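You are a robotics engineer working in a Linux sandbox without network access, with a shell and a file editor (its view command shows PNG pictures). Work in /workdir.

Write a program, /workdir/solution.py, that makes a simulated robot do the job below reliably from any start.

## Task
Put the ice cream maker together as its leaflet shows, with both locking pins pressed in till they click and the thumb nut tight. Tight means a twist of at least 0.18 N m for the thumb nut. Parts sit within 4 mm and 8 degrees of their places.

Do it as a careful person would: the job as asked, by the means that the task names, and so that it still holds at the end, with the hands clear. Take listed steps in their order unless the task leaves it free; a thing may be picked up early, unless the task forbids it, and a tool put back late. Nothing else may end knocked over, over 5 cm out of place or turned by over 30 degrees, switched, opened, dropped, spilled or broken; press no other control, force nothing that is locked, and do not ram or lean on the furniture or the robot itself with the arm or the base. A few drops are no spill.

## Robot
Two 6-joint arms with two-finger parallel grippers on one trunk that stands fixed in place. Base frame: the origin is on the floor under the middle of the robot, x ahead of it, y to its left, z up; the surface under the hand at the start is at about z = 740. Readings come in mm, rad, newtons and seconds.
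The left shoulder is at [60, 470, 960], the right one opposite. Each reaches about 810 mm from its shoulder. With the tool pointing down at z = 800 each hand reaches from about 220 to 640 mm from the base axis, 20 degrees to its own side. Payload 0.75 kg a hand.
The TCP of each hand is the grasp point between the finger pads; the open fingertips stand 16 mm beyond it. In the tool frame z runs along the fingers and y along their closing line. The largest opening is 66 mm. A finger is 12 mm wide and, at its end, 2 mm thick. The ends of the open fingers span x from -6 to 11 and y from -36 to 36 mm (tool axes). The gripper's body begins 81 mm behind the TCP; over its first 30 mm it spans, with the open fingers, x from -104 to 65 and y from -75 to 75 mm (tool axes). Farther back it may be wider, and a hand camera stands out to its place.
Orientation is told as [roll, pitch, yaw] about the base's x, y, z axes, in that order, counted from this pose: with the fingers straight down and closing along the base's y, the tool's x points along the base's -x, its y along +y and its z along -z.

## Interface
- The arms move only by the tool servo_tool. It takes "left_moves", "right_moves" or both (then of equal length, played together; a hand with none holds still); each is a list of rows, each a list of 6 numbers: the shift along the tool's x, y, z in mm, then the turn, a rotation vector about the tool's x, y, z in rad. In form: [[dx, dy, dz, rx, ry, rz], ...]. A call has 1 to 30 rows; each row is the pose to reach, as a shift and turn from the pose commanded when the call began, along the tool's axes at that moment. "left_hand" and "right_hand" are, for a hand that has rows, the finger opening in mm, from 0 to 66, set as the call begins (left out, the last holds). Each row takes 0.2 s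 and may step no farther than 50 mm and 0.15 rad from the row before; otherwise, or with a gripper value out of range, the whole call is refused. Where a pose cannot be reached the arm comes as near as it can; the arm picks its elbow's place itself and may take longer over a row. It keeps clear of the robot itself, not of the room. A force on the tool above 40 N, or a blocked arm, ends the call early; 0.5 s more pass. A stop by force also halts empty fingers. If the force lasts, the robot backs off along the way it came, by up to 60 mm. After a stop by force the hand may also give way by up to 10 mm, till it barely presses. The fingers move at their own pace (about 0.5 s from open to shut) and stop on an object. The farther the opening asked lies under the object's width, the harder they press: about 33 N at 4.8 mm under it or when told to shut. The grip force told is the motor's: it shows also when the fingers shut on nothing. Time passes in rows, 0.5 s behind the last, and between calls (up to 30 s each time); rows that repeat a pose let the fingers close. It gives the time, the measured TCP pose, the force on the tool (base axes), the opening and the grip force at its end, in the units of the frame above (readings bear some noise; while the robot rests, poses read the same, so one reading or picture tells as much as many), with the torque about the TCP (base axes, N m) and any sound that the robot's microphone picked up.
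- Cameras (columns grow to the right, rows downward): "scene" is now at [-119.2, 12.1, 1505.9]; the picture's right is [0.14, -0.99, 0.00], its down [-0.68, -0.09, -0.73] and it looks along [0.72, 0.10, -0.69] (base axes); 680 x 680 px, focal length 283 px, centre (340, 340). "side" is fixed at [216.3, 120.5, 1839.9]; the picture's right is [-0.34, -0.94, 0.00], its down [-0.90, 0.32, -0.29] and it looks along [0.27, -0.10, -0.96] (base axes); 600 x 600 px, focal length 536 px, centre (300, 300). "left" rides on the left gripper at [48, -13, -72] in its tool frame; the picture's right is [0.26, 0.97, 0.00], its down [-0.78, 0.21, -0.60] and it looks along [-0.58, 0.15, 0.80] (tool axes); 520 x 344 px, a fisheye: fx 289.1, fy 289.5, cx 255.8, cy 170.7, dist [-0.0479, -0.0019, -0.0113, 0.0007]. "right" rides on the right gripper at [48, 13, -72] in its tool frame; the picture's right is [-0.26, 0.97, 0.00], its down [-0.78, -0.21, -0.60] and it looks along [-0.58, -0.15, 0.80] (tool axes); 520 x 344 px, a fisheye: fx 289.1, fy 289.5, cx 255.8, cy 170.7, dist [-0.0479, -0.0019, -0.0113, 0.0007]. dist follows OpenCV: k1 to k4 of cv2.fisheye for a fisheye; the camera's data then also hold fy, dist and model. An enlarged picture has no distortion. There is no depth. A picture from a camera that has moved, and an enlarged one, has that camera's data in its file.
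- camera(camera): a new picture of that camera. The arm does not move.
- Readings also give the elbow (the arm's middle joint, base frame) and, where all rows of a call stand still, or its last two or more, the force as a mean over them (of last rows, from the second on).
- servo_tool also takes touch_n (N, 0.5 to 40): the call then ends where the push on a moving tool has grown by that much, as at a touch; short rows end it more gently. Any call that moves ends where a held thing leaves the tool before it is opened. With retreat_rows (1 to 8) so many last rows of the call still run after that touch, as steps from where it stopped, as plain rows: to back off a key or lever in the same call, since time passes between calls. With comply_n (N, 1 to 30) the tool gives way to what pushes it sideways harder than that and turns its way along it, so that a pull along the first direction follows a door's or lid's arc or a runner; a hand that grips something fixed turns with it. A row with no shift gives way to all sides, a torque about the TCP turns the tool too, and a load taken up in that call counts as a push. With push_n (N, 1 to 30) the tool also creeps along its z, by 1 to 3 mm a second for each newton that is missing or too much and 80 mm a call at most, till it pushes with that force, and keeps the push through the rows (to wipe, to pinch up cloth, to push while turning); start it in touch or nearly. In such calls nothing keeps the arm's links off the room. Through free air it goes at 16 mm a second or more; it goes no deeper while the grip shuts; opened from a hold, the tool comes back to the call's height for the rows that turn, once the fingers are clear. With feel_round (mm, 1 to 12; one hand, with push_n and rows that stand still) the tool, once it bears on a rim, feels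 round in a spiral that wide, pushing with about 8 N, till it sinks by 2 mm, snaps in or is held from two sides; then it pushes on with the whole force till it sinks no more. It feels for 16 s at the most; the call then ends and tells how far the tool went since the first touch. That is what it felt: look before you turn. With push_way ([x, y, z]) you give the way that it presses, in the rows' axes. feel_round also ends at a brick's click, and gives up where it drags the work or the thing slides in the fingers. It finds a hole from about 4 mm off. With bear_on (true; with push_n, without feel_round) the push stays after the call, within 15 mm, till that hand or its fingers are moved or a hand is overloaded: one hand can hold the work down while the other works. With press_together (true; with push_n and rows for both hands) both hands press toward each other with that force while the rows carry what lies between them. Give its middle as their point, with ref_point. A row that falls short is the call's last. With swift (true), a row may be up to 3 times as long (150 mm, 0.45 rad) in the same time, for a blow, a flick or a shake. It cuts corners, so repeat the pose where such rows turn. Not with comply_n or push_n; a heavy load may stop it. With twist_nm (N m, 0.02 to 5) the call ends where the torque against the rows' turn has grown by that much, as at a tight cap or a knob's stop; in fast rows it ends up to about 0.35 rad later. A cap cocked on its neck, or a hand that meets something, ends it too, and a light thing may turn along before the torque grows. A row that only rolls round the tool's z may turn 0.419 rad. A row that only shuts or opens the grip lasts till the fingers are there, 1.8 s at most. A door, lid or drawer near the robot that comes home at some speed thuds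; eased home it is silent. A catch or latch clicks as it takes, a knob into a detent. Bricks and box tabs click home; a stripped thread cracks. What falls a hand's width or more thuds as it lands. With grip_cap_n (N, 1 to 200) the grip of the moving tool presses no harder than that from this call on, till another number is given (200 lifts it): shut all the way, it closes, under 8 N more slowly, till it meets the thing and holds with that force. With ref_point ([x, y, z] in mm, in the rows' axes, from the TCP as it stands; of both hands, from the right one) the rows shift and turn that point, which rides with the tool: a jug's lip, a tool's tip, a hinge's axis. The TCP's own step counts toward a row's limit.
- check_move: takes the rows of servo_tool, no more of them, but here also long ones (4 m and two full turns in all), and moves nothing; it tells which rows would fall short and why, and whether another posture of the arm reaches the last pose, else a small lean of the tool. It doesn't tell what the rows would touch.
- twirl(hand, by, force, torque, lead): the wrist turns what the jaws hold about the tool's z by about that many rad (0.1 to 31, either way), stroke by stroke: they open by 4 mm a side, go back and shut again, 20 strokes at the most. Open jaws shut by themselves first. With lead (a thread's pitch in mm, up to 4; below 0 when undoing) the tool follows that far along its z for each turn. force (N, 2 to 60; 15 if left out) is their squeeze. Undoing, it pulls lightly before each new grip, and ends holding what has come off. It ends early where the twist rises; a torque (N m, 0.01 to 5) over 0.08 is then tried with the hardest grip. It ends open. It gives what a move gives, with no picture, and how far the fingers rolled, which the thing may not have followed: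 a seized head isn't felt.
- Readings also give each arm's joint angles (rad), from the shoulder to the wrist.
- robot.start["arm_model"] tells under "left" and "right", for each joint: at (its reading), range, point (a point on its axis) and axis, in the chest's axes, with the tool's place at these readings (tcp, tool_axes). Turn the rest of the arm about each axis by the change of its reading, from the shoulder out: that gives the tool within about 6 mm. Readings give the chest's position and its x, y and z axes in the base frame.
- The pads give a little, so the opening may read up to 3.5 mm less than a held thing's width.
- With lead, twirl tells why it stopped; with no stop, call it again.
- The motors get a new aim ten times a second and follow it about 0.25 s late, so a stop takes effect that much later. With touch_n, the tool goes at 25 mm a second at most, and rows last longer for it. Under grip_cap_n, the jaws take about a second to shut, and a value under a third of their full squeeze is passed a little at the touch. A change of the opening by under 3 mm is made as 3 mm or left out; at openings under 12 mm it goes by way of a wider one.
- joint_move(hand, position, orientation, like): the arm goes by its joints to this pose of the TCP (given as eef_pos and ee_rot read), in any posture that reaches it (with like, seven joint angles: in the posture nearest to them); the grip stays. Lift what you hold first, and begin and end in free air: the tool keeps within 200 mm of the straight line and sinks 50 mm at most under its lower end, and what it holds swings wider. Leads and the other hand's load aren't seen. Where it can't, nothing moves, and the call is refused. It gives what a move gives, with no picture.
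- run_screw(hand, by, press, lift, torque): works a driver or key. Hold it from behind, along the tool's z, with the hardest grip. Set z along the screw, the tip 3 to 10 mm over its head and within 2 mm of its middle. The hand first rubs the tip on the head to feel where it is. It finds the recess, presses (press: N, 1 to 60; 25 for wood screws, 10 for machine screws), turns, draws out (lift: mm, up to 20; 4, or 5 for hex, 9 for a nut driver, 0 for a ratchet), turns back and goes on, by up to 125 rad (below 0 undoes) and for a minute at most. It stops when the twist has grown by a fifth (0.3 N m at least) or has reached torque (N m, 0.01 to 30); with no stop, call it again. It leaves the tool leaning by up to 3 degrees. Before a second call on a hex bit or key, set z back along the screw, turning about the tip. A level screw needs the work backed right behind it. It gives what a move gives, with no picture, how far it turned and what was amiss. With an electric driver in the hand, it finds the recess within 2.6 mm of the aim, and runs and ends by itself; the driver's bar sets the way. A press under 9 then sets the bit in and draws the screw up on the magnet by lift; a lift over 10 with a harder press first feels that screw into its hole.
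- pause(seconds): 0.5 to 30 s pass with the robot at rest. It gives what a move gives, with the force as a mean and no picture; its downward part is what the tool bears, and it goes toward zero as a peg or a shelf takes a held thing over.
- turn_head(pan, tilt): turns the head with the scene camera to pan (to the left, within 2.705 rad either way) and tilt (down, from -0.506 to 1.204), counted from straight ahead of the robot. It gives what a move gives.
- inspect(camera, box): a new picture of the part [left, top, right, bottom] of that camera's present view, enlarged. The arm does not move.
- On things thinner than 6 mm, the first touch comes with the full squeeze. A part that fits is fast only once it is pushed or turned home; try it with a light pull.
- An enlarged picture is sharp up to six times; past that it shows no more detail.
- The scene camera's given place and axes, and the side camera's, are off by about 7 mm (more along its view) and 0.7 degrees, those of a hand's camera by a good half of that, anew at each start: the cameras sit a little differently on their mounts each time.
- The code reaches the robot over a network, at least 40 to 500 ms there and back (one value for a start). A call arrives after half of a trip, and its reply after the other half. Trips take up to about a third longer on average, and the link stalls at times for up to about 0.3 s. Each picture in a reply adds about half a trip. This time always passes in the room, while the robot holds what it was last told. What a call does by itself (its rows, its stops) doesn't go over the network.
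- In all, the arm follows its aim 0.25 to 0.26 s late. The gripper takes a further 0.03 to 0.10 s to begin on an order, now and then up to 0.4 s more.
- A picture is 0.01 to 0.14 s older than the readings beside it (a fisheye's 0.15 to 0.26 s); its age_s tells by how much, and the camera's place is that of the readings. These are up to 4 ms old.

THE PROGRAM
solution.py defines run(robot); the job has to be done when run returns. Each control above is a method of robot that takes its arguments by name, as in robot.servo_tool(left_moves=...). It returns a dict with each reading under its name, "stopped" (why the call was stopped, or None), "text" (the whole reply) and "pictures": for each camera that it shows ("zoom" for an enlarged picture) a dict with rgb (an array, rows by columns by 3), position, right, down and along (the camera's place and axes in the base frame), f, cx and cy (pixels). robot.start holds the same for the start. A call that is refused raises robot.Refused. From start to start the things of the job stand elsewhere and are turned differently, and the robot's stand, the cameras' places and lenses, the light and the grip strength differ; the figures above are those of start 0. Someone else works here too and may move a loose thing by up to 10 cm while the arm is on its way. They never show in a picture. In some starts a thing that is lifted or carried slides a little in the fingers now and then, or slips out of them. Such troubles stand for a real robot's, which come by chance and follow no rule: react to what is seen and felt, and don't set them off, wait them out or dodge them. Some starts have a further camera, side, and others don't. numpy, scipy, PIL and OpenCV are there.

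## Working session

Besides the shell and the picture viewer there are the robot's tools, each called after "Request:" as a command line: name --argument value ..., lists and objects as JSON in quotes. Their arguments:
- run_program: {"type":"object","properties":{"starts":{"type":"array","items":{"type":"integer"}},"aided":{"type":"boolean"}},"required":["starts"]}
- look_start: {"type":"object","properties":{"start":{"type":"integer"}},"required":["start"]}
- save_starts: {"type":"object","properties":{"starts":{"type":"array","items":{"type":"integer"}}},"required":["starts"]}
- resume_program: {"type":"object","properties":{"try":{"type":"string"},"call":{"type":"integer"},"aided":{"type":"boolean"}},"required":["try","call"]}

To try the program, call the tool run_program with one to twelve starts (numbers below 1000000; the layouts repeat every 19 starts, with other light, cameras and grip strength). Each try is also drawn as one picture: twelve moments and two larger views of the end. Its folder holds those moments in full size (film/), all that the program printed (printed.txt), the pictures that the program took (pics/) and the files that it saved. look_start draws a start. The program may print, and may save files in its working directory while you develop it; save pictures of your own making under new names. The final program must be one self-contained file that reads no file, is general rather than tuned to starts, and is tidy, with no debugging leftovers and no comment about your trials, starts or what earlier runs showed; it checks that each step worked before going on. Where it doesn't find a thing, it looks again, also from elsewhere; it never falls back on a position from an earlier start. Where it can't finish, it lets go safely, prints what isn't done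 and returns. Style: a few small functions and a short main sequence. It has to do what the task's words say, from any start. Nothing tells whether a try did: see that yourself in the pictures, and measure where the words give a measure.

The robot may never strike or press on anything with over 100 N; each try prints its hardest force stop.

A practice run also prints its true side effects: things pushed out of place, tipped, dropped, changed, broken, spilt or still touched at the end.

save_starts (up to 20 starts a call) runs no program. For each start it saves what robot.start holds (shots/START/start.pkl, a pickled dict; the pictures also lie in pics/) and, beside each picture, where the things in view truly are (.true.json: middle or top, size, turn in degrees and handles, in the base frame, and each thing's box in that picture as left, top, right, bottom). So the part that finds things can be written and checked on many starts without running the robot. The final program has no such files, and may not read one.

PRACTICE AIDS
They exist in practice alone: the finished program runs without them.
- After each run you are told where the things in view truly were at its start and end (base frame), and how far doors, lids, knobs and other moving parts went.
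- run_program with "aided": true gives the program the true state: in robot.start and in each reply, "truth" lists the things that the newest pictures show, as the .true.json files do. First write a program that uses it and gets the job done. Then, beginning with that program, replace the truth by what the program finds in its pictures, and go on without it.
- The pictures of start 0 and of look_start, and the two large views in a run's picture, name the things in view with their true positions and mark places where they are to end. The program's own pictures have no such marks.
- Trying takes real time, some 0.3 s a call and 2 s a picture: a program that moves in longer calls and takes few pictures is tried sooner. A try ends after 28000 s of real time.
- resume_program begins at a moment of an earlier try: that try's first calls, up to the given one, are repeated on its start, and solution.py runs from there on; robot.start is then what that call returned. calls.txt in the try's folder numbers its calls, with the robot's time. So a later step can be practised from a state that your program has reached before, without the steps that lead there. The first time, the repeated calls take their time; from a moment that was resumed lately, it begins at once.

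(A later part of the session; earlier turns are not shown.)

```bash
cd /workdir; cat src/h_job.py
```

```text
# ---------------------------------------------------------------- fetching

STOCK = {PACK_TRAY: [BAR, PACK, PACK, PACK, PACK, NUT, PIN, PIN], CAN_TRAY: [CAN, LID, CRANK, DASHER]}
AWKWARD = 7


def region(y_from, y_to):
    return [[x, y, z] for x, z in ((210, TABLE), (680, TABLE), (680, TABLE + 150)) for y in (y_from, y_to)]


def search(bench, shape, places):
    """Looks for a thing round each of these places in turn, from several sides."""
    for place in places:
        arm = bench.nearest_arm(shift(*place))
        bench.make_way(None)
        views = [bench.look(bench.scene, around(place, 190))]
        for heading in (-1.2, 0.8, -0.2):
            views.append(bench.survey(arm, place, heading * arm.side, 330))
            part = len(views) > 2 and bench.find(shape, views)
            if part:
                return part
    raise Trouble(f"no {NAMES[shape]} is to be seen")


def likely_places(bench, shape):
    """Where a part was seen last, its tray, and all round that."""
    tray, = bench.loose(*[tray for tray in STOCK if shape in STOCK[tray]])
    places = [tray.pose[:3, 3] + [x, y, 0] for x, y in ((0, 0), (-150, 0), (120, 0), (0, 170), (0, -170))]
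    return [bench.last_seen[shape]] + places if shape in bench.last_seen else places


def spare_places(bench, arm, part):
    """Poses with room round them in which to put a part down on a tray; a pin's head points to the shoulder."""
    tray = min(bench.loose(*STOCK), key=lambda tray: apart(tray.pose, arm.shoulder))
    spots = tray.pose @ np.array([shift(x, y, TRAY_FLOOR) for x in range(-90, 91, 15) for y in range(-90, 91, 15)])
    rooms = bench.clearance(spots, np.vstack([ring(radius, 12, 20) for radius in (12, 26, 40)]), 0, part)
    spot = spots[np.argmin(tightness(rooms / 2) + abs(apart(spots, arm.shoulder) - 400) / 300)]
    poses = turn(Z, circle(8))
    if part.shape is PIN:
        headings = np.arctan2(*(arm.shoulder - spot)[[Y, X], 3]) + np.array([[-0.9], [0], [0.9]])
        poses = (turn(Z, headings) @ turn(Y, np.pi / 2) @ ROUND[::2]).reshape(-1, 4, 4)
    poses = poses @ shift(*-part.shape.middle)
    return shift(*spot[:3, 3] - [0, 0, at(poses[0], part.shape.skin)[:, Z].min()]) @ poses


def put_aside(bench, arm, goal):
    job = Insertion(bench, arm, arm.load, bench.tub, goal)
    bench.travel(arm, job.hand_at(45))
    arm.go(job.hand_at(20))
    job.sink(-4, 4)
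    let_go(arm, None)
    bench.lay(job.part, goal)


def lift(bench, arm):
    """Raises what the hand holds clear of what stands round it."""
    lowest = at(arm.load.pose, arm.load.shape.skin)[:, Z].min()
    over_tub = apart(arm.load.pose, bench.tub.pose) < 115
    arm.go(shift(z=max(10, TABLE + (205 if over_tub else 55) - lowest)) @ arm.hand.pose, learn=0.8)


def bed_of(bench, pin):
    """If a pin lies in a rack, its pose there with its point down in the far corner; else None."""
    beds = bench.loose(PACK_TRAY)[0].pose @ RACKS[:, None] @ ENDS @ shift(23.3, 0, 3.9) @ turn(Y, -77 * DEG)
    for bed in beds.reshape(-1, 4, 4):
        if norm(at(bed - pin.pose, [0, 0, 34])) < 15 and bed[:3, Z] @ pin.pose[:3, Z] > 0.7:
            return bed


def fish_out(bench, arm, pin):
    """Takes a pin from a rack by the faces of its head, after a fingertip has raked it off the rack's end."""
    tray, bed = bench.loose(PACK_TRAY)[0], bed_of(bench, pin)
    bench.forget(pin)
    pin.put(bed, None, np.zeros(6))
    plan = cheapest([Plan(bench, arm, pin, spare_places(bench, arm, pin), 40, RACK_PICKS)])
    bench.make_way(arm)
    bench.travel(arm, shift(z=50) @ plan.hand_at(0), plan.grasp.opening)
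    pin.put(arm.hand.pose @ inv(plan.grasp.pose), arm.hand, np.zeros(6))
    job = Insertion(bench, arm, pin, tray, bed)
    for rake in (6, 0):
        arm.go(job.hand_at(20), learn=rake / 15)
        if bench.watch([arm.camera], [tray], around(at(tray.pose @ job.seat, PIN.middle), 45))[0] < GOOD_FIT:
            raise Trouble("the tray is not where it was")
        job.aim(10, 0.7)
        job.sink(-4, 4)
        arm.go(shift(*-rake * bed[:3, Z]) @ job.hand_at(job.height - 2), 3, learn=0)
    clasp(plan)
    bench.parts.append(pin)
    return plan


def fetch(bench, shape, goals, rise):
    """Takes up a part of this shape, first laying it better if need be. Gives the arm and the goal that suits the hold."""
    for attempt in range(6):
        parts = bench.loose(shape) or [search(bench, shape, likely_places(bench, shape))]
        direct = min((Plan(bench, bench.nearest_arm(part.pose), part, goals, rise) for part in parts), key=lambda plan: plan.cost)
        plan, arm, part = direct, direct.arm, direct.part
        if shape is PIN and bed_of(bench, part) is not None:
            plan = fish_out(bench, arm, part)
        else:
            if direct.cost > AWKWARD:
                aside = Plan(bench, arm, part, spare_places(bench, arm, part), 40, GRASPS[shape] + PIN_PICKS * (shape is PIN))
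                plan = aside if aside.cost + 1 + attempt < direct.cost else direct
            if not stand_off(bench, cheapest([plan])) and attempt < 2:
                continue
            take(bench, plan)
        lift(bench, arm)
        if plan is direct:
            return arm, plan.goal
        put_aside(bench, arm, plan.goal)
    raise Trouble(f"the {NAMES[shape]} could not be taken")


# ---------------------------------------------------------------- the job

ELBOW_ROOM = 60
CAN_FLOOR = FLOOR + 4
PIN_DEPTH = 15
NUT_SEAT = 161
NUT_LEAD = 1
SWING = 2.6
SNUG, TIGHT, FIRM = 0.1, 0.24, 0.42
MOST_TROUBLES = 20


def look_over(bench, tray, shapes):
    """Finds parts of these shapes afresh, looking on and round a tray from several sides."""
    arm, middle = bench.nearest_arm(tray.pose), tray.pose[:3, 3]
    bench.parts = [part for part in bench.parts if part not in bench.loose(*shapes)]
    bench.make_way(arm)
    views = [bench.survey(arm, middle + [ahead, 0, 20], heading * arm.side, 370)
             for heading, ahead in ((-1.4, -60), (1.0, 0), (0.4, 150), (-0.4, 100))]
    bench.park(arm)
    views.append(bench.look(bench.scene, region(middle[Y] - 200, middle[Y] + 200)))
    bench.track(views[-1], tray)
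    for shape in shapes:
        bench.find(shape, views)
    bench.square_up(tray, views)


def take_stock(bench):
    """Finds the tub, the trays and the parts, and on the way learns the errors of arms and cameras."""
    bench.parts.clear()
    for arm in bench.arms:
        arm.reset()
    view = bench.look(bench.scene, region(-180, 200))
    tub = bench.find(TUB, [view]) or search(bench, TUB, [np.array([450, y, TABLE]) for y in (60, -60, 250, -250)])
    for arm, (shape, contents) in zip(bench.arms, STOCK.items()):
        beside = tub.pose[Y, 3] + arm.side * np.array([90, 280, 480])
        view = bench.look(bench.scene, region(*beside[::2]))
        over_tub = bench.survey(arm, at(tub.pose, [0, 0, 70]), -0.8 * arm.side, 300)
        for finger in arm.fingers:
            bench.track(over_tub, finger)
        tray = bench.find(shape, [view]) or search(bench, shape, [np.array([450, y, TABLE]) for y in beside[1:]])
        look_over(bench, tray, contents)


def draw_near(bench):
    """Slides the tub by a bracket to where both hands reach over it and it crowds no small part."""
    tub = bench.tub
    ends = np.array([shift(x, y) for x in range(300, 400, 15) for y in range(-90, 91, 15)])
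    ends = np.r_[[tub.pose], ends @ shift(*-tub.pose[:2, 3]) @ tub.pose]
    skin = TUB.skin[(TUB.skin[:, Z] > 5) & (norm(TUB.skin[:, :2], axis=1) > 85)]
    costs = np.max([apart(ends, arm.shoulder) for arm in bench.arms], 0) / 20
    for part in bench.loose(PIN, NUT, LID, CRANK):
        gaps = norm((at(ends, skin) - at(part.pose, part.shape.middle))[..., :2], axis=-1).min(1)
        costs += np.maximum(0, ELBOW_ROOM - gaps) / 8 * (apart(part.pose, tub.pose) > 80)
    if costs[0] < costs.min() + 1.5:
        return
    costs[1:] += [1 + tightness(bench.clearance(line(tub.pose, end, 15)[1:] @ shift(z=5), skin, 0, tub).min(initial=25) / 3)
                  for end in ends[1:]]
    if costs.argmin():
        plan = cheapest(Plan(bench, arm, tub, ends[[costs.argmin()]], 0) for arm in bench.arms)
        stand_off(bench, plan)
        take(bench, plan)
        plan.arm.go(plan.goal @ inv(tub.local), 8, learn=0)
        let_go(plan.arm, None)
        bench.lay(tub, tub.pose)
        if bench.watch([plan.arm.camera, bench.scene], [tub], at(tub.pose, TUB.skin))[0] < GOOD_FIT:
            raise Trouble("the tub has not come along")


def start_insertion(bench, shape, base, seats, height):
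    arm, goal = fetch(bench, shape, base.pose @ seats.reshape(-1, 4, 4), height)
    job = Insertion(bench, arm, arm.load, base, goal)
    job.hover(height)
    return job


def vacant(bench, shape, base, seats):
    """Those seats on a base that no part of this shape has taken."""
    return np.array([seat for seat in seats if all(apart(part.pose, base.pose @ seat) > 40 for part in bench.fitted(shape))])


def fit_can(bench):
    job = start_insertion(bench, CAN, bench.tub, shift(z=FLOOR) @ ROUND, 135)
    job.enter(71, 2.5)
    job.enter(29.5, 1)
    job.settle()


def fit_pack(bench):
    pockets = vacant(bench, PACK, bench.tub, shift(z=FLOOR) @ POCKETS)
    job = start_insertion(bench, PACK, bench.tub, pockets[:, None] @ ENDS, 135)
    job.enter(71, 1.2, 8)
    job.settle()


def fit_dasher(bench):
    job = start_insertion(bench, DASHER, bench.tub, shift(z=CAN_FLOOR) @ ENDS, 135)
    job.enter(111, 0.8)
    job.enter(26.5, 1)
    job.settle()


def over_shaft(bench, shape, seats, plays):
    """Threads a part over the dasher's shaft; from then on it aims for its seat on the tub."""
    tub, dasher = bench.tub, bench.fitted(DASHER)[0]
    arm, goal = fetch(bench, shape, tub.pose @ seats, 210 - seats[0, Z, 3])
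    seat = inv(tub.pose) @ goal
    level = seat[Z, 3] - CAN_FLOOR
    job = Insertion(bench, arm, arm.load, dasher, shift(*at(dasher.pose, [0, 0, level]) - goal[:3, 3]) @ goal)
    job.hover(190 - level)
    for gate, play in zip((171, 159.4, 149.4), plays):
        job.enter(gate - level, play)
    return Insertion(bench, arm, arm.load, tub, tub.pose @ seat)


def fit_lid(bench):
    job = over_shaft(bench, LID, shift(z=FLOOR + 109) @ ROUND, (2, 1, 0.8))
    job.enter(5.5, 0.7, 3.5)
    job.settle()


def fit_bar(bench):
    job = over_shaft(bench, BAR, shift(z=SEAT) @ ENDS, (2, 0.8, 0.6))
    job.enter(7.7, 0.8)
    job.settle()


def home_of(bench, pin):
    """A pin's pose when it is pressed into the bracket that it is nearest to."""
    local = inv(bench.tub.pose) @ pin.pose
    return bench.tub.pose @ shift(np.sign(local[X, 3]) * HOLE_X, 0, SEAT - PIN_DEPTH) @ turn(Z, heading_of(local))


def set_pin(bench):
    """Puts a pin through a hole of the bar, and with that draws the bar's hole over the bracket's."""
    bar, = bench.fitted(BAR)
    holes = vacant(bench, PIN, bar, ENDS @ shift(HOLE_X, 0, -PIN_DEPTH))
    job = start_insertion(bench, PIN, bar, holes[:, None] @ ROUND, 50)
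    for arm in bench.arms:
        arm.clicked = False
    job.enter(PIN_DEPTH + 11.7, 0.8)
    job = Insertion(bench, job.arm, job.part, bench.tub, home_of(bench, job.part))
    job.enter(PIN_DEPTH, 0.8, 4.3)
    job.settle(proud=9)


def press_home(bench, pin):
    """Presses a pin in with the edge of the shut fingertips, till it clicks or is seen to be down."""
    plan = cheapest(Plan(bench, arm, pin, home_of(bench, pin)[None], 0, PRESSES) for arm in bench.arms)
    arm, top = plan.arm, np.array([0, 0, PIN.high[Z]])
    job = Insertion(bench, arm, pin, bench.tub, plan.goal)
    bench.make_way(arm)
    for _ in range(3):
        bench.travel(arm, shift(z=35) @ bench.tub.pose @ job.seat @ plan.grasp.pose, 0)
        job.look()
        if job.height < 2:
            return
        home = bench.tub.pose @ job.seat
        for height, learn in ((8, 0.4), (8, 0.4), (3, 0), (3, 0), (-1, 0)):
            arm.go(shift(*at(pin.pose, top) - at(home, top - [0, 0, height])) @ home @ plan.grasp.pose, 6, learn=learn)
        arm.press(home @ plan.grasp.pose, at(inv(plan.grasp.pose), top))
        arm.go(shift(z=25) @ home @ plan.grasp.pose, learn=0)
        if arm.clicked:
            return pin.put(home, bench.tub, spread(0.5, 1))
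    pin.attach(None)
    raise Trouble("a locking pin does not click")


def fit_pin(bench):
    if not bench.fitted(PIN):
        look_over(bench, *bench.loose(PACK_TRAY), [NUT, PIN, PIN])
    if len(bench.fitted(PIN)) == len(bench.locked):
        set_pin(bench)
    pin, = [pin for pin in bench.fitted(PIN) if pin not in bench.locked]
    if not any(arm.clicked for arm in bench.arms):
        press_home(bench, pin)
    bench.locked.append(pin)


def fit_crank(bench):
    """Sets the crank on the shaft's square, along the bar and with its handle towards the right arm."""
    dasher = bench.fitted(DASHER)[0]
    seats = [seat for seat in shift(z=149.4) @ SQUARE if abs((dasher.local @ seat)[X, X]) > 0.7]
    job = start_insertion(bench, CRANK, dasher, min(seats, key=lambda seat: (dasher.pose @ seat)[:2, X] @ [0.64, 0.77]), 45)
    job.enter(21.6, 1.2)
    job.enter(10, 0.5)
    job.settle()


def hold_crank(bench, arm):
    """Sets the fingers loosely round the crank's handle, so that it cannot turn."""
    crank, = bench.fitted(CRANK)
    fork = cheapest([Plan(bench, arm, crank, crank.pose[None], 0, FORKS)])
    stand_off(bench, fork)
    close_in(bench, fork)
    arm.grip(fork.grasp.width + 2)


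def over_nut(job, height=0):
    """The hand's pose at the start of a stroke, with the fingertips well clear of the crank."""
    joints = np.r_[job.arm.joints_for(job.base.pose @ job.seat @ shift(z=21.5 + height) @ DOWN)[:5], -SWING]
    return job.arm.chain(joints + job.arm.error(joints))[-1] @ job.arm.hand.local


def tight(twists):
    return sum(twist > TIGHT for twist in twists)


def stroke(arm, free, friction):
    """Turns the nut at once by the angle that surely runs free, then step by step, and gives the twists met.
    Bearing down on the nut keeps the dasher from turning within the crank's play."""
    arm.grip(0)
    if abs(arm.opening - 26) > 3:
        raise Trouble("the thumb nut is not between the fingers")
    place = arm.joints
    arm.bear(place, 24)
    twists = [arm.roll(min(free - SWING, SWING)) - friction if free > 0.5 else 0]
    while arm.command[5] < SWING - 0.2 and max(twists) < FIRM and tight(twists) < 3:
        twists.append(arm.roll(min(arm.command[5] + (0.45 if twists[-1] < SNUG else 0.2), SWING)) - friction)
    arm.bear(np.r_[place[:5], arm.joints[5]], 0)
    arm.grip(35)
    return twists


def tighten(bench, nut):
    """Screws the nut down till it has met the twist that is asked for again and again."""
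    arm, holder = bench.arms
    hold_crank(bench, holder)
    job = Insertion(bench, arm, nut, nut.parent, nut.parent.pose @ shift(z=NUT_SEAT))
    bench.travel(arm, over_nut(job, 50), 35)
    job.look()
    friction = np.mean([arm.roll(angle - SWING) for angle in (0.4, 0.8, 1.2, 1.6)])
    free, twists = (job.height - 2.5) * 2 * np.pi / NUT_LEAD, []
    arm.roll(-SWING)
    for height in (25, 12, 5):
        arm.go(over_nut(job, height), 8, learn=0.7)
    for turned in 2 * SWING * np.arange(14):
        if tight(twists) < 5:
            arm.roll(-SWING)
            arm.home_in(over_nut(job))
            twists += stroke(arm, free - turned, friction)
    arm.go(arm.hand.pose @ shift(z=-STAND_OFF))
    withdraw(holder)
    nut.put(job.base.pose @ job.seat, job.base, spread([0.5, 0.5, 2], 1))
    job.look()
    if tight(twists) < 3 or job.height > 2:
        raise Trouble("the thumb nut is not tight")
    bench.locked.append(nut)


def fit_nut(bench):
    if bench.fitted(NUT):
        return tighten(bench, *bench.fitted(NUT))
    job = start_insertion(bench, NUT, *bench.fitted(DASHER), shift(z=NUT_SEAT) @ ROUND, 60)
    job.enter(10, 0.5, 3.5)
    job.settle(proud=5)


def free_hand(bench, arm):
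    """Puts down what the hand still holds, and takes it out of the way."""
    if arm.load and arm.load is not bench.tub and arm.grip(0) and arm.opening > 1:
        lift(bench, arm)
        places = spare_places(bench, arm, arm.load)
        hold = Grasp(inv(arm.load.local), arm.opening, 5, 0)
        put_aside(bench, arm, Plan(bench, arm, arm.load, places, 40, [hold]).goal)
    elif arm.load:
        part = arm.load
        let_go(arm, None)
        bench.lay(part, part.pose) if part is bench.tub else bench.forget(part)
    elif bench.clearance(arm.hand.pose[None], *gripper_points(arm.opening))[0] < 15:
        withdraw(arm)
    bench.park(arm)
    arm.reset()


def recover(bench):
    """Frees both hands, and finds the tub and the trays anew if they were moved."""
    for arm in bench.arms:
        for _ in range(3):
            with contextlib.suppress(Trouble):
                free_hand(bench, arm)
                break
    for thing in bench.loose(*ON_TABLE):
        bench.relocate(thing)


LEAFLET = [(CAN, 1, fit_can), (PACK, 4, fit_pack), (DASHER, 1, fit_dasher), (LID, 1, fit_lid), (BAR, 1, fit_bar),
           (PIN, 2, fit_pin), (CRANK, 1, fit_crank), (NUT, 1, fit_nut)]


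def undone(bench):
    """The leaflet's steps that are still to do, by the name of their part."""
    def done(shape):
        return sum(part in bench.locked or shape not in (PIN, NUT) for part in bench.fitted(shape))
    return {NAMES[shape]: step for shape, count, step in LEAFLET if done(shape) < count}


def assemble(bench):
    if len(bench.loose(*ON_TABLE)) < len(ON_TABLE):
        take_stock(bench)
    while undone(bench):
        draw_near(bench)
        step, *_ = undone(bench).values()
        step(bench)
    bench.make_way(None)


def run(robot):
    bench = Bench(robot)
    for _ in range(MOST_TROUBLES):
        try:
            return assemble(bench)
        except Trouble as trouble:
            print("Trying again:", trouble)
            recover(bench)
    if undone(bench):
        print("Not fitted:", ", ".join(undone(bench)))
```

```bash
cd /workdir; cat src/c_pictures.py src/d_belief.py
```

```text
# ---------------------------------------------------------------- pictures

DIRECTIONS = 12


def ramp(value, start, end):
    return np.clip((value - start) / (end - start), 0, 1)


def peaks(image, width):
    """By how much things up to this many pixels wide stand out."""
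    return cv2.morphologyEx(image, cv2.MORPH_TOPHAT, np.ones((width, width)))


def colour_maps(rgb):
    r, g, b = np.moveaxis(cv2.GaussianBlur(rgb.astype(np.float32) + 5, (0, 0), 1), 2, 0)
    return {"blue": ramp(b / r, 1.2, 1.6),
            "red": ramp(g / r, 0.66, 0.54) * ramp(b / g, 0.6, 0.8),
            "grey": ramp(b / r, 0.68, 0.82) * ramp(b / r, 1.6, 1.35),
            "black": ramp(r, 110, 80) * ramp(b / r, 0.6, 0.8) * ramp(g / r, 1.45, 1.25),
            "steel": ramp(peaks(np.minimum(b / r, 0.85), 25), 0.08, 0.22),
            "brass": ramp(peaks(-np.minimum(b / g, 0.7), 51), 0.08, 0.18) * ramp(b / g, 0.6, 0.5)}


def edge_distances(image):
    """For each direction, how far each pixel is from an edge that faces that way."""
    dx, dy = (cv2.Sobel(image, cv2.CV_32F, *order) / 8 for order in ((1, 0), (0, 1)))
    facing = np.arctan2(2 * (dx * dy).sum(2), (dx * dx - dy * dy).sum(2)) / 2
    strength = 1000 * np.sqrt((dx * dx + dy * dy).sum(2))
    edges = cv2.Canny(*[(strength * f(facing)).astype(np.int16) for f in (np.cos, np.sin)], 130, 260, L2gradient=True)
    others = [(edges == 0) | (np.cos(2 * facing - angle) < np.cos(32 * DEG)) for angle in circle(DIRECTIONS)]
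    return np.array([cv2.distanceTransform(other.astype(np.uint8), cv2.DIST_L2, 3) for other in others])


def given_pose(picture):
    pose = shift(*picture["position"])
    axes = np.transpose([picture["right"], picture["down"], picture["along"]])
    pose[:3, :3] = Rotation.from_matrix(axes).as_matrix()
    return pose


def outline(edges, poses):
    """Edge points and tangents as a camera sees them at these poses, and which face the camera."""
    point, tangent, face_a, face_b, radius = np.split(edges, [3, 6, 9, 12], 1)
    eye = inv(poses)[..., :3, 3]
    front_a, front_b = (eye @ face.T > (point * face).sum(1) for face in (face_a, face_b))
    rounded = radius[:, 0] > 0
    out = np.cross(tangent[rounded], eye[..., None, :] - point[rounded])
    near = np.minimum(radius[rounded] / norm(out, axis=-1, keepdims=True), 1)
    out, toward = unit(out), unit(np.cross(out, tangent[rounded]))
    out *= np.sign((out * (face_a + face_b)[rounded]).sum(-1, keepdims=True))
    points = at(poses, point)
    points[..., rounded, :] += along(poses, (out * np.sqrt(1 - near ** 2) + toward * near) * radius[rounded])
    return points, along(poses, tangent), np.where(rounded, front_a != front_b, front_a | front_b)


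def climb(score, poses, steps, rounds=6):
    """The best pose that a random search finds, from these poses on; steps draws changes."""
    for k in range(rounds):
        best = poses[np.argsort(-score(poses, 0.7 ** k))[:max(4, len(poses) // 30)]]
        changes = exp(steps(20 * len(best)) * 0.75 ** k)
        poses = np.concatenate([best, np.repeat(best, 20, 0) @ changes])
    scores = score(poses, 0.7 ** rounds)
    return poses[scores.argmax()], scores.max()


class View:
    """An enlarged picture. Points and poses in its methods are in the camera's own axes."""

    def __init__(self, picture, camera):
        self.camera, self.rgb = camera, picture["rgb"]
        self.focus, self.centre = picture["f"], np.array([picture["cx"], picture["cy"]]) - 0.5
        self.size = np.array(self.rgb.shape[1::-1])
        self.image = cv2.GaussianBlur(np.sqrt(self.rgb.astype(np.float32) + 4), (0, 0), 1)
        self.distances, self.blockers = edge_distances(self.image), []

    @property
    def pose(self):
        return self.camera.pose

    def pixels(self, points):
        """Where points show, and whether that is within the picture."""
        pixels = points[..., :2] / np.maximum(points[..., 2:], 1) * self.focus + self.centre
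        clipped = np.clip(pixels, 3, self.size - 4)
        return clipped, (clipped == pixels).all(-1) & (points[..., Z] > 15)

    def directions(self, points, tangents):
        depth = np.maximum(points[..., 2:], 1)
        return (tangents[..., :2] - points[..., :2] / depth * tangents[..., 2:]) * self.focus / depth

    def hidden(self, points, blockers):
        hidden = np.zeros(len(points), bool)
        for shape, pose in blockers:
            hidden |= shape.hides(inv(pose)[:3, 3], at(inv(pose), points))
        return hidden

    def visible_edges(self, shape, pose, blockers, most):
        """Edge rows that show, about 5 pixels apart or else thinned to the given number."""
        points, tangents, shown = outline(shape.edges, pose)
        crowding = shape.rank / (norm(self.directions(points, tangents), axis=1) * EDGE_STEP / 5 + 1e-9)
        rows = np.flatnonzero(shown & (crowding < 1) & self.pixels(points)[1])
        rows = rows[np.argsort(crowding[rows])][:4 * most]
        points = points[rows]
        hidden = self.hidden(points, [(shape, pose)]) | self.hidden(points - 3 * unit(points), blockers)
        return shape.edges[rows[~hidden][:most]]

    def agreement(self, edges, poses, blur):
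        """How well each edge point lies on an edge of the picture, whether it shows, and where."""
        points, tangents, shown = outline(edges, poses)
        pixels, inside = self.pixels(points)
        way = self.directions(points, tangents)
        facing = np.rint(np.arctan2(way[..., 0], -way[..., 1]) * DIRECTIONS / np.pi).astype(int) % DIRECTIONS
        column, row = np.moveaxis(np.rint(pixels).astype(int), -1, 0)
        return 1 / (1 + (self.distances[facing, row, column] / blur) ** 2), shown & inside, points

    def nearest_edges(self, pixels, normals, reach):
        """The offset along each normal to the likeliest edge, and a weight for it."""
        offsets = np.arange(-2 * np.ceil(reach) - 2, 2 * np.ceil(reach) + 3)
        profile = 0
        for side in (-2, 0, 2):
            grid = (pixels + side * normals[:, ::-1] * [-1, 1])[:, None] + offsets[:, None] * normals[:, None]
            profile += cv2.remap(self.image, grid.astype(np.float32), None, cv2.INTER_LINEAR, None, cv2.BORDER_REPLICATE)
        slope, offsets = norm(profile[:, 2:] - profile[:, :-2], axis=2) / 6, offsets[2:-2]
        before, here, after = slope[:, :-2], slope[:, 1:-1], slope[:, 2:]
        weights = ((here >= before) & (here > after)) * here ** 2 / (here ** 2 + 0.2 ** 2)
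        best = np.arange(len(pixels)), np.argmax(weights * np.exp(-0.5 * (offsets / reach) ** 2), 1)
        bend = np.minimum((before - 2 * here + after)[best], -1e-6)
        return offsets[best[1]] + np.clip(0.5 * (before - after)[best] / bend, -0.5, 0.5), weights[best]

    def search(self, edges, pose, cover):
        """The pose, likely under this covariance, at which the edges agree best with the picture."""
        def draw(count):
            return rng.multivariate_normal(np.zeros(6), cover, count, method="eigh", check_valid="ignore")

        def score(poses, scale):
            agree, shown, _ = self.agreement(edges, poses, max(1.5, blur * scale))
            changes = inv(pose) @ poses
            changes = np.c_[changes[:, :3, 3], Rotation.from_matrix(changes[:, :3, :3]).as_rotvec()]
            return (agree * shown).mean(1) - 0.006 * (changes @ sureness * changes).sum(1)

        sureness = inv(cover)
        scatter = self.pixels(at(pose @ exp(draw(30)), edges[:, :3]))[0].std(0).mean()
        blur, count = np.clip(scatter / 3, 1.5, 8), int(np.clip(300 * scatter, 300, 4000))
        return climb(score, pose @ exp(1.3 * draw(count)), lambda n: 0.4 * draw(n))[0]

    def fit(self, shape, expected, cover, blockers):
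        """A shape's pose near the expected one: pose, information matrix and vector, and quality.

        The quality is the share of its edge points that lie on edges; None if too few would show.
        """
        edges = self.visible_edges(shape, expected, blockers, 120)
        if len(edges) < 20:
            return expected, None, None, None
        pose = self.search(edges, expected, cover)
        for reach in (3, 2, 1.5, 1.5, 1.2):
            edges = self.visible_edges(shape, pose, blockers, 400) if reach >= 2 else edges
            if len(edges) < 15:
                return expected, None, None, 0
            points, tangents, _ = outline(edges, pose)
            normals = unit(self.directions(points, tangents))[:, ::-1] * [-1, 1]
            offsets, found = self.nearest_edges(self.pixels(points)[0], normals, reach)
            pull = np.c_[normals, -(normals * points[:, :2]).sum(1) / points[:, Z]] * self.focus / points[:, 2:]
            slopes = np.c_[pull, np.cross(points, pull)] @ adjoint(pose)
            weights = found / (1 + (offsets / reach) ** 2) ** 2 / (0.6 + len(edges) / 150)
            matrix, vector, last = slopes.T * weights @ slopes, slopes.T @ (weights * offsets), pose
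            pose = pose @ exp(np.linalg.solve(matrix + inv(cover), vector + inv(cover) @ log(inv(pose) @ expected)))
        tolerance = max(1.2, 0.3 * self.focus / norm(pose[:3, 3]))
        return last, matrix, vector, np.mean((found > 0.25) & (abs(offsets) < tolerance))


# ---------------------------------------------------------------- what is known

class Belief:
    """The joint covariance of all estimates."""

    def __init__(self):
        self.cover, self.estimates = np.zeros((0, 0)), []

    def enrol(self, estimate, deviations):
        old = len(self.cover)
        self.cover = np.pad(self.cover, (0, len(deviations)))
        self.cover[old:, old:] = np.diag(np.square(deviations))
        self.estimates.append(estimate)
        return slice(old, len(self.cover))

    def relation(self, body, camera):
        """A body's pose in another's axes, and how it changes with the estimates."""
        return inv(camera.pose) @ body.pose, adjoint(inv(body.pose)) @ (body.slopes() - camera.slopes())

    def update(self, body, camera, seen, matrix, vector):
        """Takes in a measured pose of a body, given with its information matrix and vector."""
        centred = adjoint(shift(*body.shape.middle))
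        model_error = centred @ np.diag(spread(0.1, 0.1) ** 2) @ centred.T
        matrix, vector = (np.linalg.solve(np.eye(6) + matrix @ model_error, x) for x in (matrix, vector))
        done = np.zeros(len(self.cover))
        for _ in range(3):
            expected, slopes = self.relation(body, camera)
            gain = self.cover @ slopes.T @ inv(np.eye(6) + matrix @ slopes @ self.cover @ slopes.T)
            step = gain @ (vector + matrix @ (slopes @ done - log(inv(seen) @ expected))) - done
            for estimate in self.estimates:
                estimate.correct(step[estimate.slot])
            done += step
        self.cover -= gain @ matrix @ slopes @ self.cover
        self.cover = (self.cover + self.cover.T) / 2


class Body:
    """A part, hand or camera, with an uncertain pose on its parent (None is the room)."""

    def __init__(self, belief, name, shape=None, parent=None, local=EYE, deviations=np.zeros(6)):
        self.belief, self.name, self.shape, self.parent, self.local = belief, name, shape, parent, local
        self.slot = belief.enrol(self, deviations)

    @property
    def pose(self):
        return self.parent.pose @ self.local if self.parent else self.local

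    def rides_on(self, other):
        return self is other or (isinstance(self.parent, Body) and self.parent.rides_on(other))

    def slopes(self):
        """How the pose changes with the estimates, in the room's axes."""
        slopes = self.parent.slopes() if self.parent else np.zeros((6, len(self.belief.cover)))
        slopes[:, self.slot] += adjoint(self.pose)
        return slopes

    def correct(self, change):
        self.local = self.local @ exp(change)

    def doubt(self, deviations, about=None):
        """The covariance of an unseen move that is given along the axes of the pose `about`."""
        mapping = np.eye(6) if about is None else adjoint(inv(self.pose) @ about)
        return mapping * np.square(deviations) @ mapping.T

    def loosen(self, deviations, about=None):
        self.belief.cover[self.slot, self.slot] += self.doubt(deviations, about)

    def fade(self, share):
        self.belief.cover[self.slot] *= share
        self.belief.cover[:, self.slot] *= share

    def put(self, pose, parent, deviations, about=None):
        """Starts afresh at this pose."""
        self.parent, self.local = parent, inv(parent.pose) @ pose if parent else pose
        self.fade(0)
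        self.loosen(deviations, about)

    def attach(self, parent):
        """From now on it moves with this parent."""
        pose, slopes = self.pose, self.slopes() - (parent.slopes() if parent else 0)
        mapping = np.eye(len(self.belief.cover))
        mapping[self.slot] = adjoint(inv(pose)) @ slopes
        self.belief.cover = mapping @ self.belief.cover @ mapping.T
        self.parent, self.local = parent, inv(parent.pose) @ pose if parent else pose
```

```bash
cd /workdir; cat src/f_bench.py
```

```text
# ---------------------------------------------------------------- finding things

GOOD_FIT = 0.5
FARTHEST = 685
PAD = shift(3, 0, 10)
LENS = [0.0007, -0.0113, -0.0019, -0.0479, 1]
WIDE = [100, 0, 420, 240]
UPRIGHT, FALLEN = [(0, 0)], [(0, 12), (90, 8)]
TILTS = {BAR: [(0, 3), (0, 15)], PIN: [(105, 6), (90, 10), (0, 8)], NUT: [(0, 2), (0, 25)]}
NAMES = {TUB: "tub", CAN: "can", PACK: "ice pack", DASHER: "dasher", LID: "lid", BAR: "cross bar", PIN: "locking pin",
         CRANK: "crank", NUT: "thumb nut", PACK_TRAY: "tray", CAN_TRAY: "tray"}
TRAYS = (PACK_TRAY, CAN_TRAY)
ON_TABLE = (TUB, *TRAYS)


def lift_of(shape):
    """How far over the table a shape's lowest point may lie."""
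    return 0 if shape in ON_TABLE else 16 if shape is BAR else 7


def resting_poses(shape, tilts, places):
    """Random poses of a shape with its middle over these places; each tilt is a mean and a deviation in degrees."""
    mean, deviation = np.transpose(tilts)[:, rng.integers(len(tilts), size=1000)]
    yaw, spin = rng.uniform(-np.pi, np.pi, 1000), rng.choice(circle(4), 1000)
    poses = turn(Z, yaw) @ turn(X, rng.normal(mean, deviation) * DEG) @ turn(Z, spin) @ shift(*-shape.middle)
    poses[:, Z, 3] -= at(poses, shape.skin)[..., Z].min(1)
    poses = np.resize(poses, (len(places), 4, 4))
    poses[:, :3, 3] += np.c_[places, TABLE + rng.uniform(-1, lift_of(shape) + 1, len(places))]
    return poses


class Evidence:
    """What one view tells for or against poses of a shape, leaving out what known things cover."""

    def __init__(self, view, shape, known):
        self.view, self.shape, self.into_view = view, shape, inv(view.pose)
        self.edges = shape.edges[np.argsort(shape.rank)[:150]]
        self.blockers = view.blockers + [(part.shape, self.into_view @ part.pose) for part in known]
        grid = np.mgrid[2:view.size[Y]:4, 2:view.size[X]:4][::-1]
        rays = np.c_[(grid.reshape(2, -1).T - view.centre) / view.focus, np.ones(grid[0].size)]
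        reach = (view.pose[Z, 3] - TABLE - 13) / np.maximum(-along(view.pose, rays)[:, 2:], 0.1)
        covers = [blocker for blocker in self.blockers if blocker[0] not in TRAYS]
        covered = view.hidden(rays * reach, covers).reshape(grid[0].shape)
        self.free = cv2.dilate(cv2.resize(covered.astype(np.uint8), view.size), np.ones((5, 5))) == 0
        self.clutter = cv2.blur((1 / (1 + (view.distances / 2) ** 2)).mean(0), (41, 41))
        size = int(3 * shape.radius * view.focus / np.median(reach))
        colours = {name: image * self.free for name, image in colour_maps(view.rgb).items() if name in shape.spots}
        self.colours = {name: image - cv2.blur(image, (size, size)) for name, image in colours.items()}

    def lookup(self, points):
        pixels, inside = self.view.pixels(points)
        column, row = np.moveaxis(np.rint(pixels).astype(int), -1, 0)
        return (row, column), inside & self.free[row, column]

    def of_colour(self, poses):
        support, poses = 0, self.into_view @ poses
        for (name, spots), weight, chance in zip(self.shape.spots.items(), (1, 0.5), (0.3, 0.15)):
            where, free = self.lookup(at(poses, spots))
            support += weight * ((self.colours[name][where] - chance) * free).mean(1)
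        return support

    def of_edges(self, poses, blur, count=150):
        agree, shown, points = self.view.agreement(self.edges[:count], self.into_view @ poses, blur)
        where, free = self.lookup(points)
        chance = 0.15 + self.clutter[where] * np.sqrt(blur / 2)
        return ((agree - chance) * shown * free).sum(1) / np.maximum(shown.sum(1), 0.4 * count)

    def of_fit(self, pose):
        """Up to 1 if the shape fits here, and below 0 if it does not; less if little of it shows."""
        pose = self.into_view @ pose
        quality = self.view.fit(self.shape, pose, np.diag(spread(1.5, 2) ** 2), self.blockers)[-1]
        if quality is None:
            return 0
        shown = self.lookup(outline(self.edges, pose)[0])[1].mean()
        return (quality - 0.55) / 0.45 * min(1, 0.2 + 1.3 * shown)


def detect(views, shape, tilts, known):
    """The pose of a shape that these views speak for most, and how much they do."""
    evidence = [Evidence(view, shape, known) for view in views]
    lift, swing = lift_of(shape), 180 / shape.radius
    step = spread([4, 4, 3], [swing * (tilts != UPRIGHT)] * 2 + [swing])

    def likeliest(places, count):
        poses = resting_poses(shape, tilts, places)
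        hints = sum(each.of_colour(poses) if shape.spots else each.of_edges(poses, 10, 30) for each in evidence)
        return poses[np.argsort(-hints)[:count]]

    def score(poses, scale):
        middles, lowest = at(poses, shape.middle), at(poses, shape.skin[::5])[..., Z].min(1)
        clash = sum(np.maximum(0, 2 - part.shape.distance(at(inv(part.pose), middles))) for part in known)
        clash += np.maximum(0, middles[:, X] - FARTHEST)
        clash += np.maximum(0, abs(lowest - TABLE - lift / 2) - lift / 2 - (10 if shape in ON_TABLE + (PIN,) else 3))
        return sum(0.6 * each.of_colour(poses) + each.of_edges(poses, max(2, 8 * scale)) for each in evidence) - 0.05 * clash

    def steps(count):
        return rng.normal(size=(count, 6)) * step @ adjoint(shift(*shape.middle)).T

    places = rng.uniform([180, -620], [FARTHEST, 620], (100000, 2))
    seen = [view.pixels(at(inv(view.pose), np.c_[places, np.full(len(places), TABLE)]))[1] for view in views]
    places = at(likeliest(places[np.any(seen, 0)], 5000), shape.middle)[:, :2]
    results = []
    while len(places) and len(results) < 8 and not any(support > 0.4 * len(views) for _, support in results):
        pose, value = climb(score, likeliest(rng.normal(places[0], 12, (12000, 2)), 1500), steps, 8)
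        results.append((pose, (value + sum(each.of_fit(pose) for each in evidence)) / 2))
        places = places[norm(places - places[0], axis=1) > 25]
    return max(results, key=lambda result: result[1])


# ---------------------------------------------------------------- the work place

ROOM = Shape([block([0, -900, 600], [1000, 900, TABLE], lines="", grain=2000),
              block([-300, -600, 600], [165, 600, 835], lines="", grain=2000),
              block([725, -330, 600], [1000, 330, 1005], lines="", grain=2000)])
BASE = Shape([tube(75, -130, 60, lines="")])
RAISE = np.array([0, -1, 0, 0, 0.8, 0])


def gripper_points(opening):
    """Points on the gripper, and the room to leave round each: the more, the farther from the tips."""
    points = np.vstack([PALM.skin] + [finger.skin + [0, side * opening / 2, 0] for side, finger in zip((-1, 1), FINGERS)])
    return points, 0.07 * (TIP[0] - points[:, Z])


class Bench:
    """The robot and the things in front of it."""

    def __init__(self, robot):
        self.robot, self.belief, self.parts = robot, Belief(), []
        self.locked, self.missed, self.last_seen = [], [], {}
        self.arms = [Arm(robot, self.belief, name) for name in ("left", "right")]
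        self.scene = Body(self.belief, "scene", None, None, given_pose(robot.start["pictures"]["scene"]), spread(7, 0.7))

    @property
    def tub(self):
        return self.parts[0]

    def loose(self, *shapes):
        return [part for part in self.parts if part.shape in shapes and part.parent is None]

    def fitted(self, shape):
        return [part for part in self.parts if part.shape is shape and part.parent in self.parts]

    def forget(self, part):
        self.parts.remove(part)
        self.last_seen[part.shape] = np.r_[part.pose[:2, 3], TABLE]

    def tilts(self, shape):
        """How a part may lean; one that has been lost may have fallen over."""
        return TILTS.get(shape, UPRIGHT) + FALLEN * (shape in self.last_seen)

    def window(self, camera, points):
        """The box in a camera's picture that holds these points."""
        lens, points = self.robot.start["pictures"][camera.name], at(inv(camera.pose), points)
        angle = np.arctan2(norm(points[:, :2], axis=1), points[:, Z]).clip(0, 1.2)
        radius = angle * np.polyval(LENS, angle ** 2) if "dist" in lens else np.tan(angle)
        pixels = unit(points[:, :2]) * radius[:, None] * lens["f"] + [lens["cx"], lens["cy"]]
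        size = np.array(lens["rgb"].shape[1::-1])
        half = np.clip(np.ptp(pixels, axis=0).max() / 2 + 5, size[X] / 12, 125 if "dist" in lens else 300)
        middle = np.clip((pixels.min(0) + pixels.max(0)) / 2, half, size - half)
        return np.r_[middle - half, middle + half].astype(int).tolist()

    def look(self, camera, points=None, keep=False):
        """A view of these points, or a wide one. One to keep stays of use after the camera has moved."""
        box = WIDE if points is None else self.window(camera, points)
        picture = self.robot.inspect(camera=camera.name, box=box)["pictures"]["zoom"]
        for arm in self.arms:
            if camera is arm.camera:
                arm.joints = arm.solve(given_pose(picture) @ inv(arm.mount))
        if keep:
            camera = Body(self.belief, camera.name, parent=camera)
            camera.attach(None)
        view = View(picture, camera)
        view.blockers = [(shape, inv(view.pose) @ pose) for arm in self.arms for shape, pose in arm.blockers()
                         if shape in FINGERS or arm.name != camera.name]
        return view

    def track(self, view, body, slip=None):
        """Corrects the estimates by where the view shows a body. Gives the quality of the fit.

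        A slip is an unseen move, as for Body.loosen, that is allowed for if it explains the view better.
        """
        expected, slopes = self.belief.relation(body, view.camera)
        cover = slopes @ self.belief.cover @ slopes.T + np.diag(spread(0.2, 0.2) ** 2)
        others = [(part.shape, inv(view.pose) @ part.pose) for part in self.parts if part is not body]
        others += [blocker for blocker in view.blockers if blocker[0] is not body.shape]
        *fit, quality = view.fit(body.shape, expected, cover, others)
        if slip and quality is not None and quality < 0.8:
            *wider, better = view.fit(body.shape, expected, cover + body.doubt(*slip), others)
            if better > max(quality + 0.12, GOOD_FIT + 0.1):
                fit, quality = wider, better
                body.loosen(*slip)
        if quality and quality > GOOD_FIT:
            self.belief.update(body, view.camera, *fit)
        return quality

    def slip(self, part):
        """How a part may move unseen: in the fingers, on the table, or where it sits."""
        for arm in self.arms:
            if part is arm.load:
                return spread([4, 1, 4], [2, 8, 2]), arm.hand.pose @ PAD
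        if part.shape in ON_TABLE:
            return spread([8, 8, 0], [0, 0, 4]), part.pose
        if part.shape is DASHER and self.fitted(BAR):
            return spread(1, [0.2, 0.2, 8]), part.pose
        if part.shape is BAR and part.parent:
            return spread([4, 3, 1], 1), part.pose
        tilt = 10 if part.shape in TILTS and not part.parent else 3
        return spread(3, [tilt, tilt, 8]), shift(*at(part.pose, part.shape.middle))

    def watch(self, cameras, parts, points, doubt=0.1):
        """Looks at these points and corrects the parts' poses. Gives each part's best fit."""
        slips = [self.slip(part) for part in parts]
        for part, (deviations, about) in zip(parts, slips):
            part.loosen((0.1 if part.shape in ON_TABLE else doubt) * deviations, about)
        views = [self.look(camera, points) for camera in cameras]
        return np.max([[self.track(view, *each) or 0 for each in zip(parts, slips)] for view in views], 0)

    def find(self, shape, views):
        """Adds a part of this shape that the views show and that is not known yet; None if there is none."""
        pose, support = detect(views, shape, self.tilts(shape), self.parts)
        if support < 0.15 * len(views) + (0 if shape in ON_TABLE else 0.1):
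            return None
        part = Body(self.belief, NAMES[shape], shape)
        self.lay(part, pose)
        self.parts.append(part)
        for view in views:
            self.track(view, part)
        return part

    def square_up(self, tray, views):
        """Turns a tray by the quarter turns that suit the views best."""
        evidence = [Evidence(view, tray.shape, [part for part in self.parts if part is not tray]) for view in views]
        best = np.argmax([sum(each.of_fit(pose) for each in evidence) for pose in tray.pose @ SQUARE])
        if best:
            self.lay(tray, tray.pose @ SQUARE[best])
            for view in views:
                self.track(view, tray)

    def relocate(self, thing):
        """Finds the tub or a tray anew if it is no longer where it was."""
        view = self.look(self.scene, around(at(thing.pose, thing.shape.middle), 240))
        if (self.track(view, thing, self.slip(thing)) or 1) < GOOD_FIT:
            others = [part for part in self.loose(*NAMES) if part is not thing]
            pose, support = detect([view], thing.shape, UPRIGHT, others)
            if support > 0.25:
                self.lay(thing, min(pose @ ENDS[:1 + (thing is self.tub)], key=lambda each: norm(each - thing.pose)))
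                self.track(view, thing)

    def lay(self, part, pose):
        """Takes a part to lie at about this pose."""
        tilt = 0.2 if self.tilts(part.shape) == UPRIGHT else 8
        if part.shape in ON_TABLE:
            pose = shift(*pose[:2, 3], TABLE) @ turn(Z, heading_of(pose))
        deviations = spread([10, 10, 0.3] if part.shape in ON_TABLE else 4, [tilt, tilt, 4])
        part.put(pose, None, deviations, shift(*at(pose, part.shape.middle)))

    def clearance(self, poses, points, margins, skip=None):
        """For each pose, the least room that these points have, riding on it, beyond their margins."""
        points = at(poses, points)
        room = ROOM.distance(points)
        things = [(part.shape, part.pose) for part in self.parts if not part.rides_on(skip)]
        for shape, pose in things + [(BASE, arm.shoulder) for arm in self.arms]:
            local = at(inv(pose), points)
            near = ((local > shape.low - 25) & (local < shape.high + 25)).all(-1)
            room[near] = np.minimum(room[near], shape.distance(local[near]))
        return (room - margins).min(-1)

    def travel(self, arm, pose, opening=None):
        """Takes the hand to a pose by the joints, raised on the way as far as need be."""
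        points, margins = gripper_points(max(arm.opening, opening or 0))
        if arm.load:
            points = np.vstack([points, at(arm.load.local, arm.load.shape.skin)])
            margins = np.r_[margins, np.zeros(len(arm.load.shape.skin))]
        start, end, best = arm.joints, arm.joints_for(pose), (np.inf, None)
        for up, down in sorted(itertools.product((0, 0.1, 0.2, 0.35, 0.55), repeat=2), key=sum):
            if up + down >= best[0]:
                break
            path = arm.subdivide(np.array([start, start + up * RAISE, end + down * RAISE, end]), 36, 0.11)
            hands = arm.chain(np.array([(path[:-1] + path[1:]) / 2, path[1:]]) + arm.error(end))[-1].reshape(-1, 4, 4)
            wanted = np.min([norm(hands[:, :3, 3] - place[:3, 3], axis=1) for place in (arm.hand.pose, pose)], 0) / 4
            lack = np.maximum(0, np.minimum(wanted, 18) - self.clearance(hands, points, margins, arm.load))
            best = min(best, (up + down + 0.1 * lack.max(), path[1:]), key=lambda option: option[0])
        arm.move(best[1], opening, 0.7)

    def park(self, arm):
        if not arm.parked():
            self.travel(arm, arm.rest_pose())

    def make_way(self, working):
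        for arm in self.arms:
            if arm is not working:
                self.park(arm)

    def nearest_arm(self, pose):
        return min(self.arms, key=lambda arm: apart(pose, arm.shoulder))

    def survey(self, arm, target, heading, distance):
        """A wide view of a point from as straight above as the arm can, the hand turned to this heading."""
        poses = exp(rng.normal(size=(3000, 6)) * spread(0, [22, 22, 6])) @ turn(Z, heading) @ DOWN
        rays = along(poses @ arm.mount, unit(np.array([0, -0.3, 1])))
        poses[:, :3, 3] = target - distance * rays - at(poses, arm.mount[:3, 3])
        costs = strain(arm.solve(poses)) + 4 * rays[:, Z] + np.maximum(0, 985 - poses[:, Z, 3]) / 5
        self.travel(arm, poses[np.argmin(costs + np.maximum(0, poses[:, X, 3] - 580) / 10)], 66)
        view = self.look(arm.camera, keep=True)
        for thing in self.loose(*ON_TABLE):
            self.track(view, thing)
        return view
```

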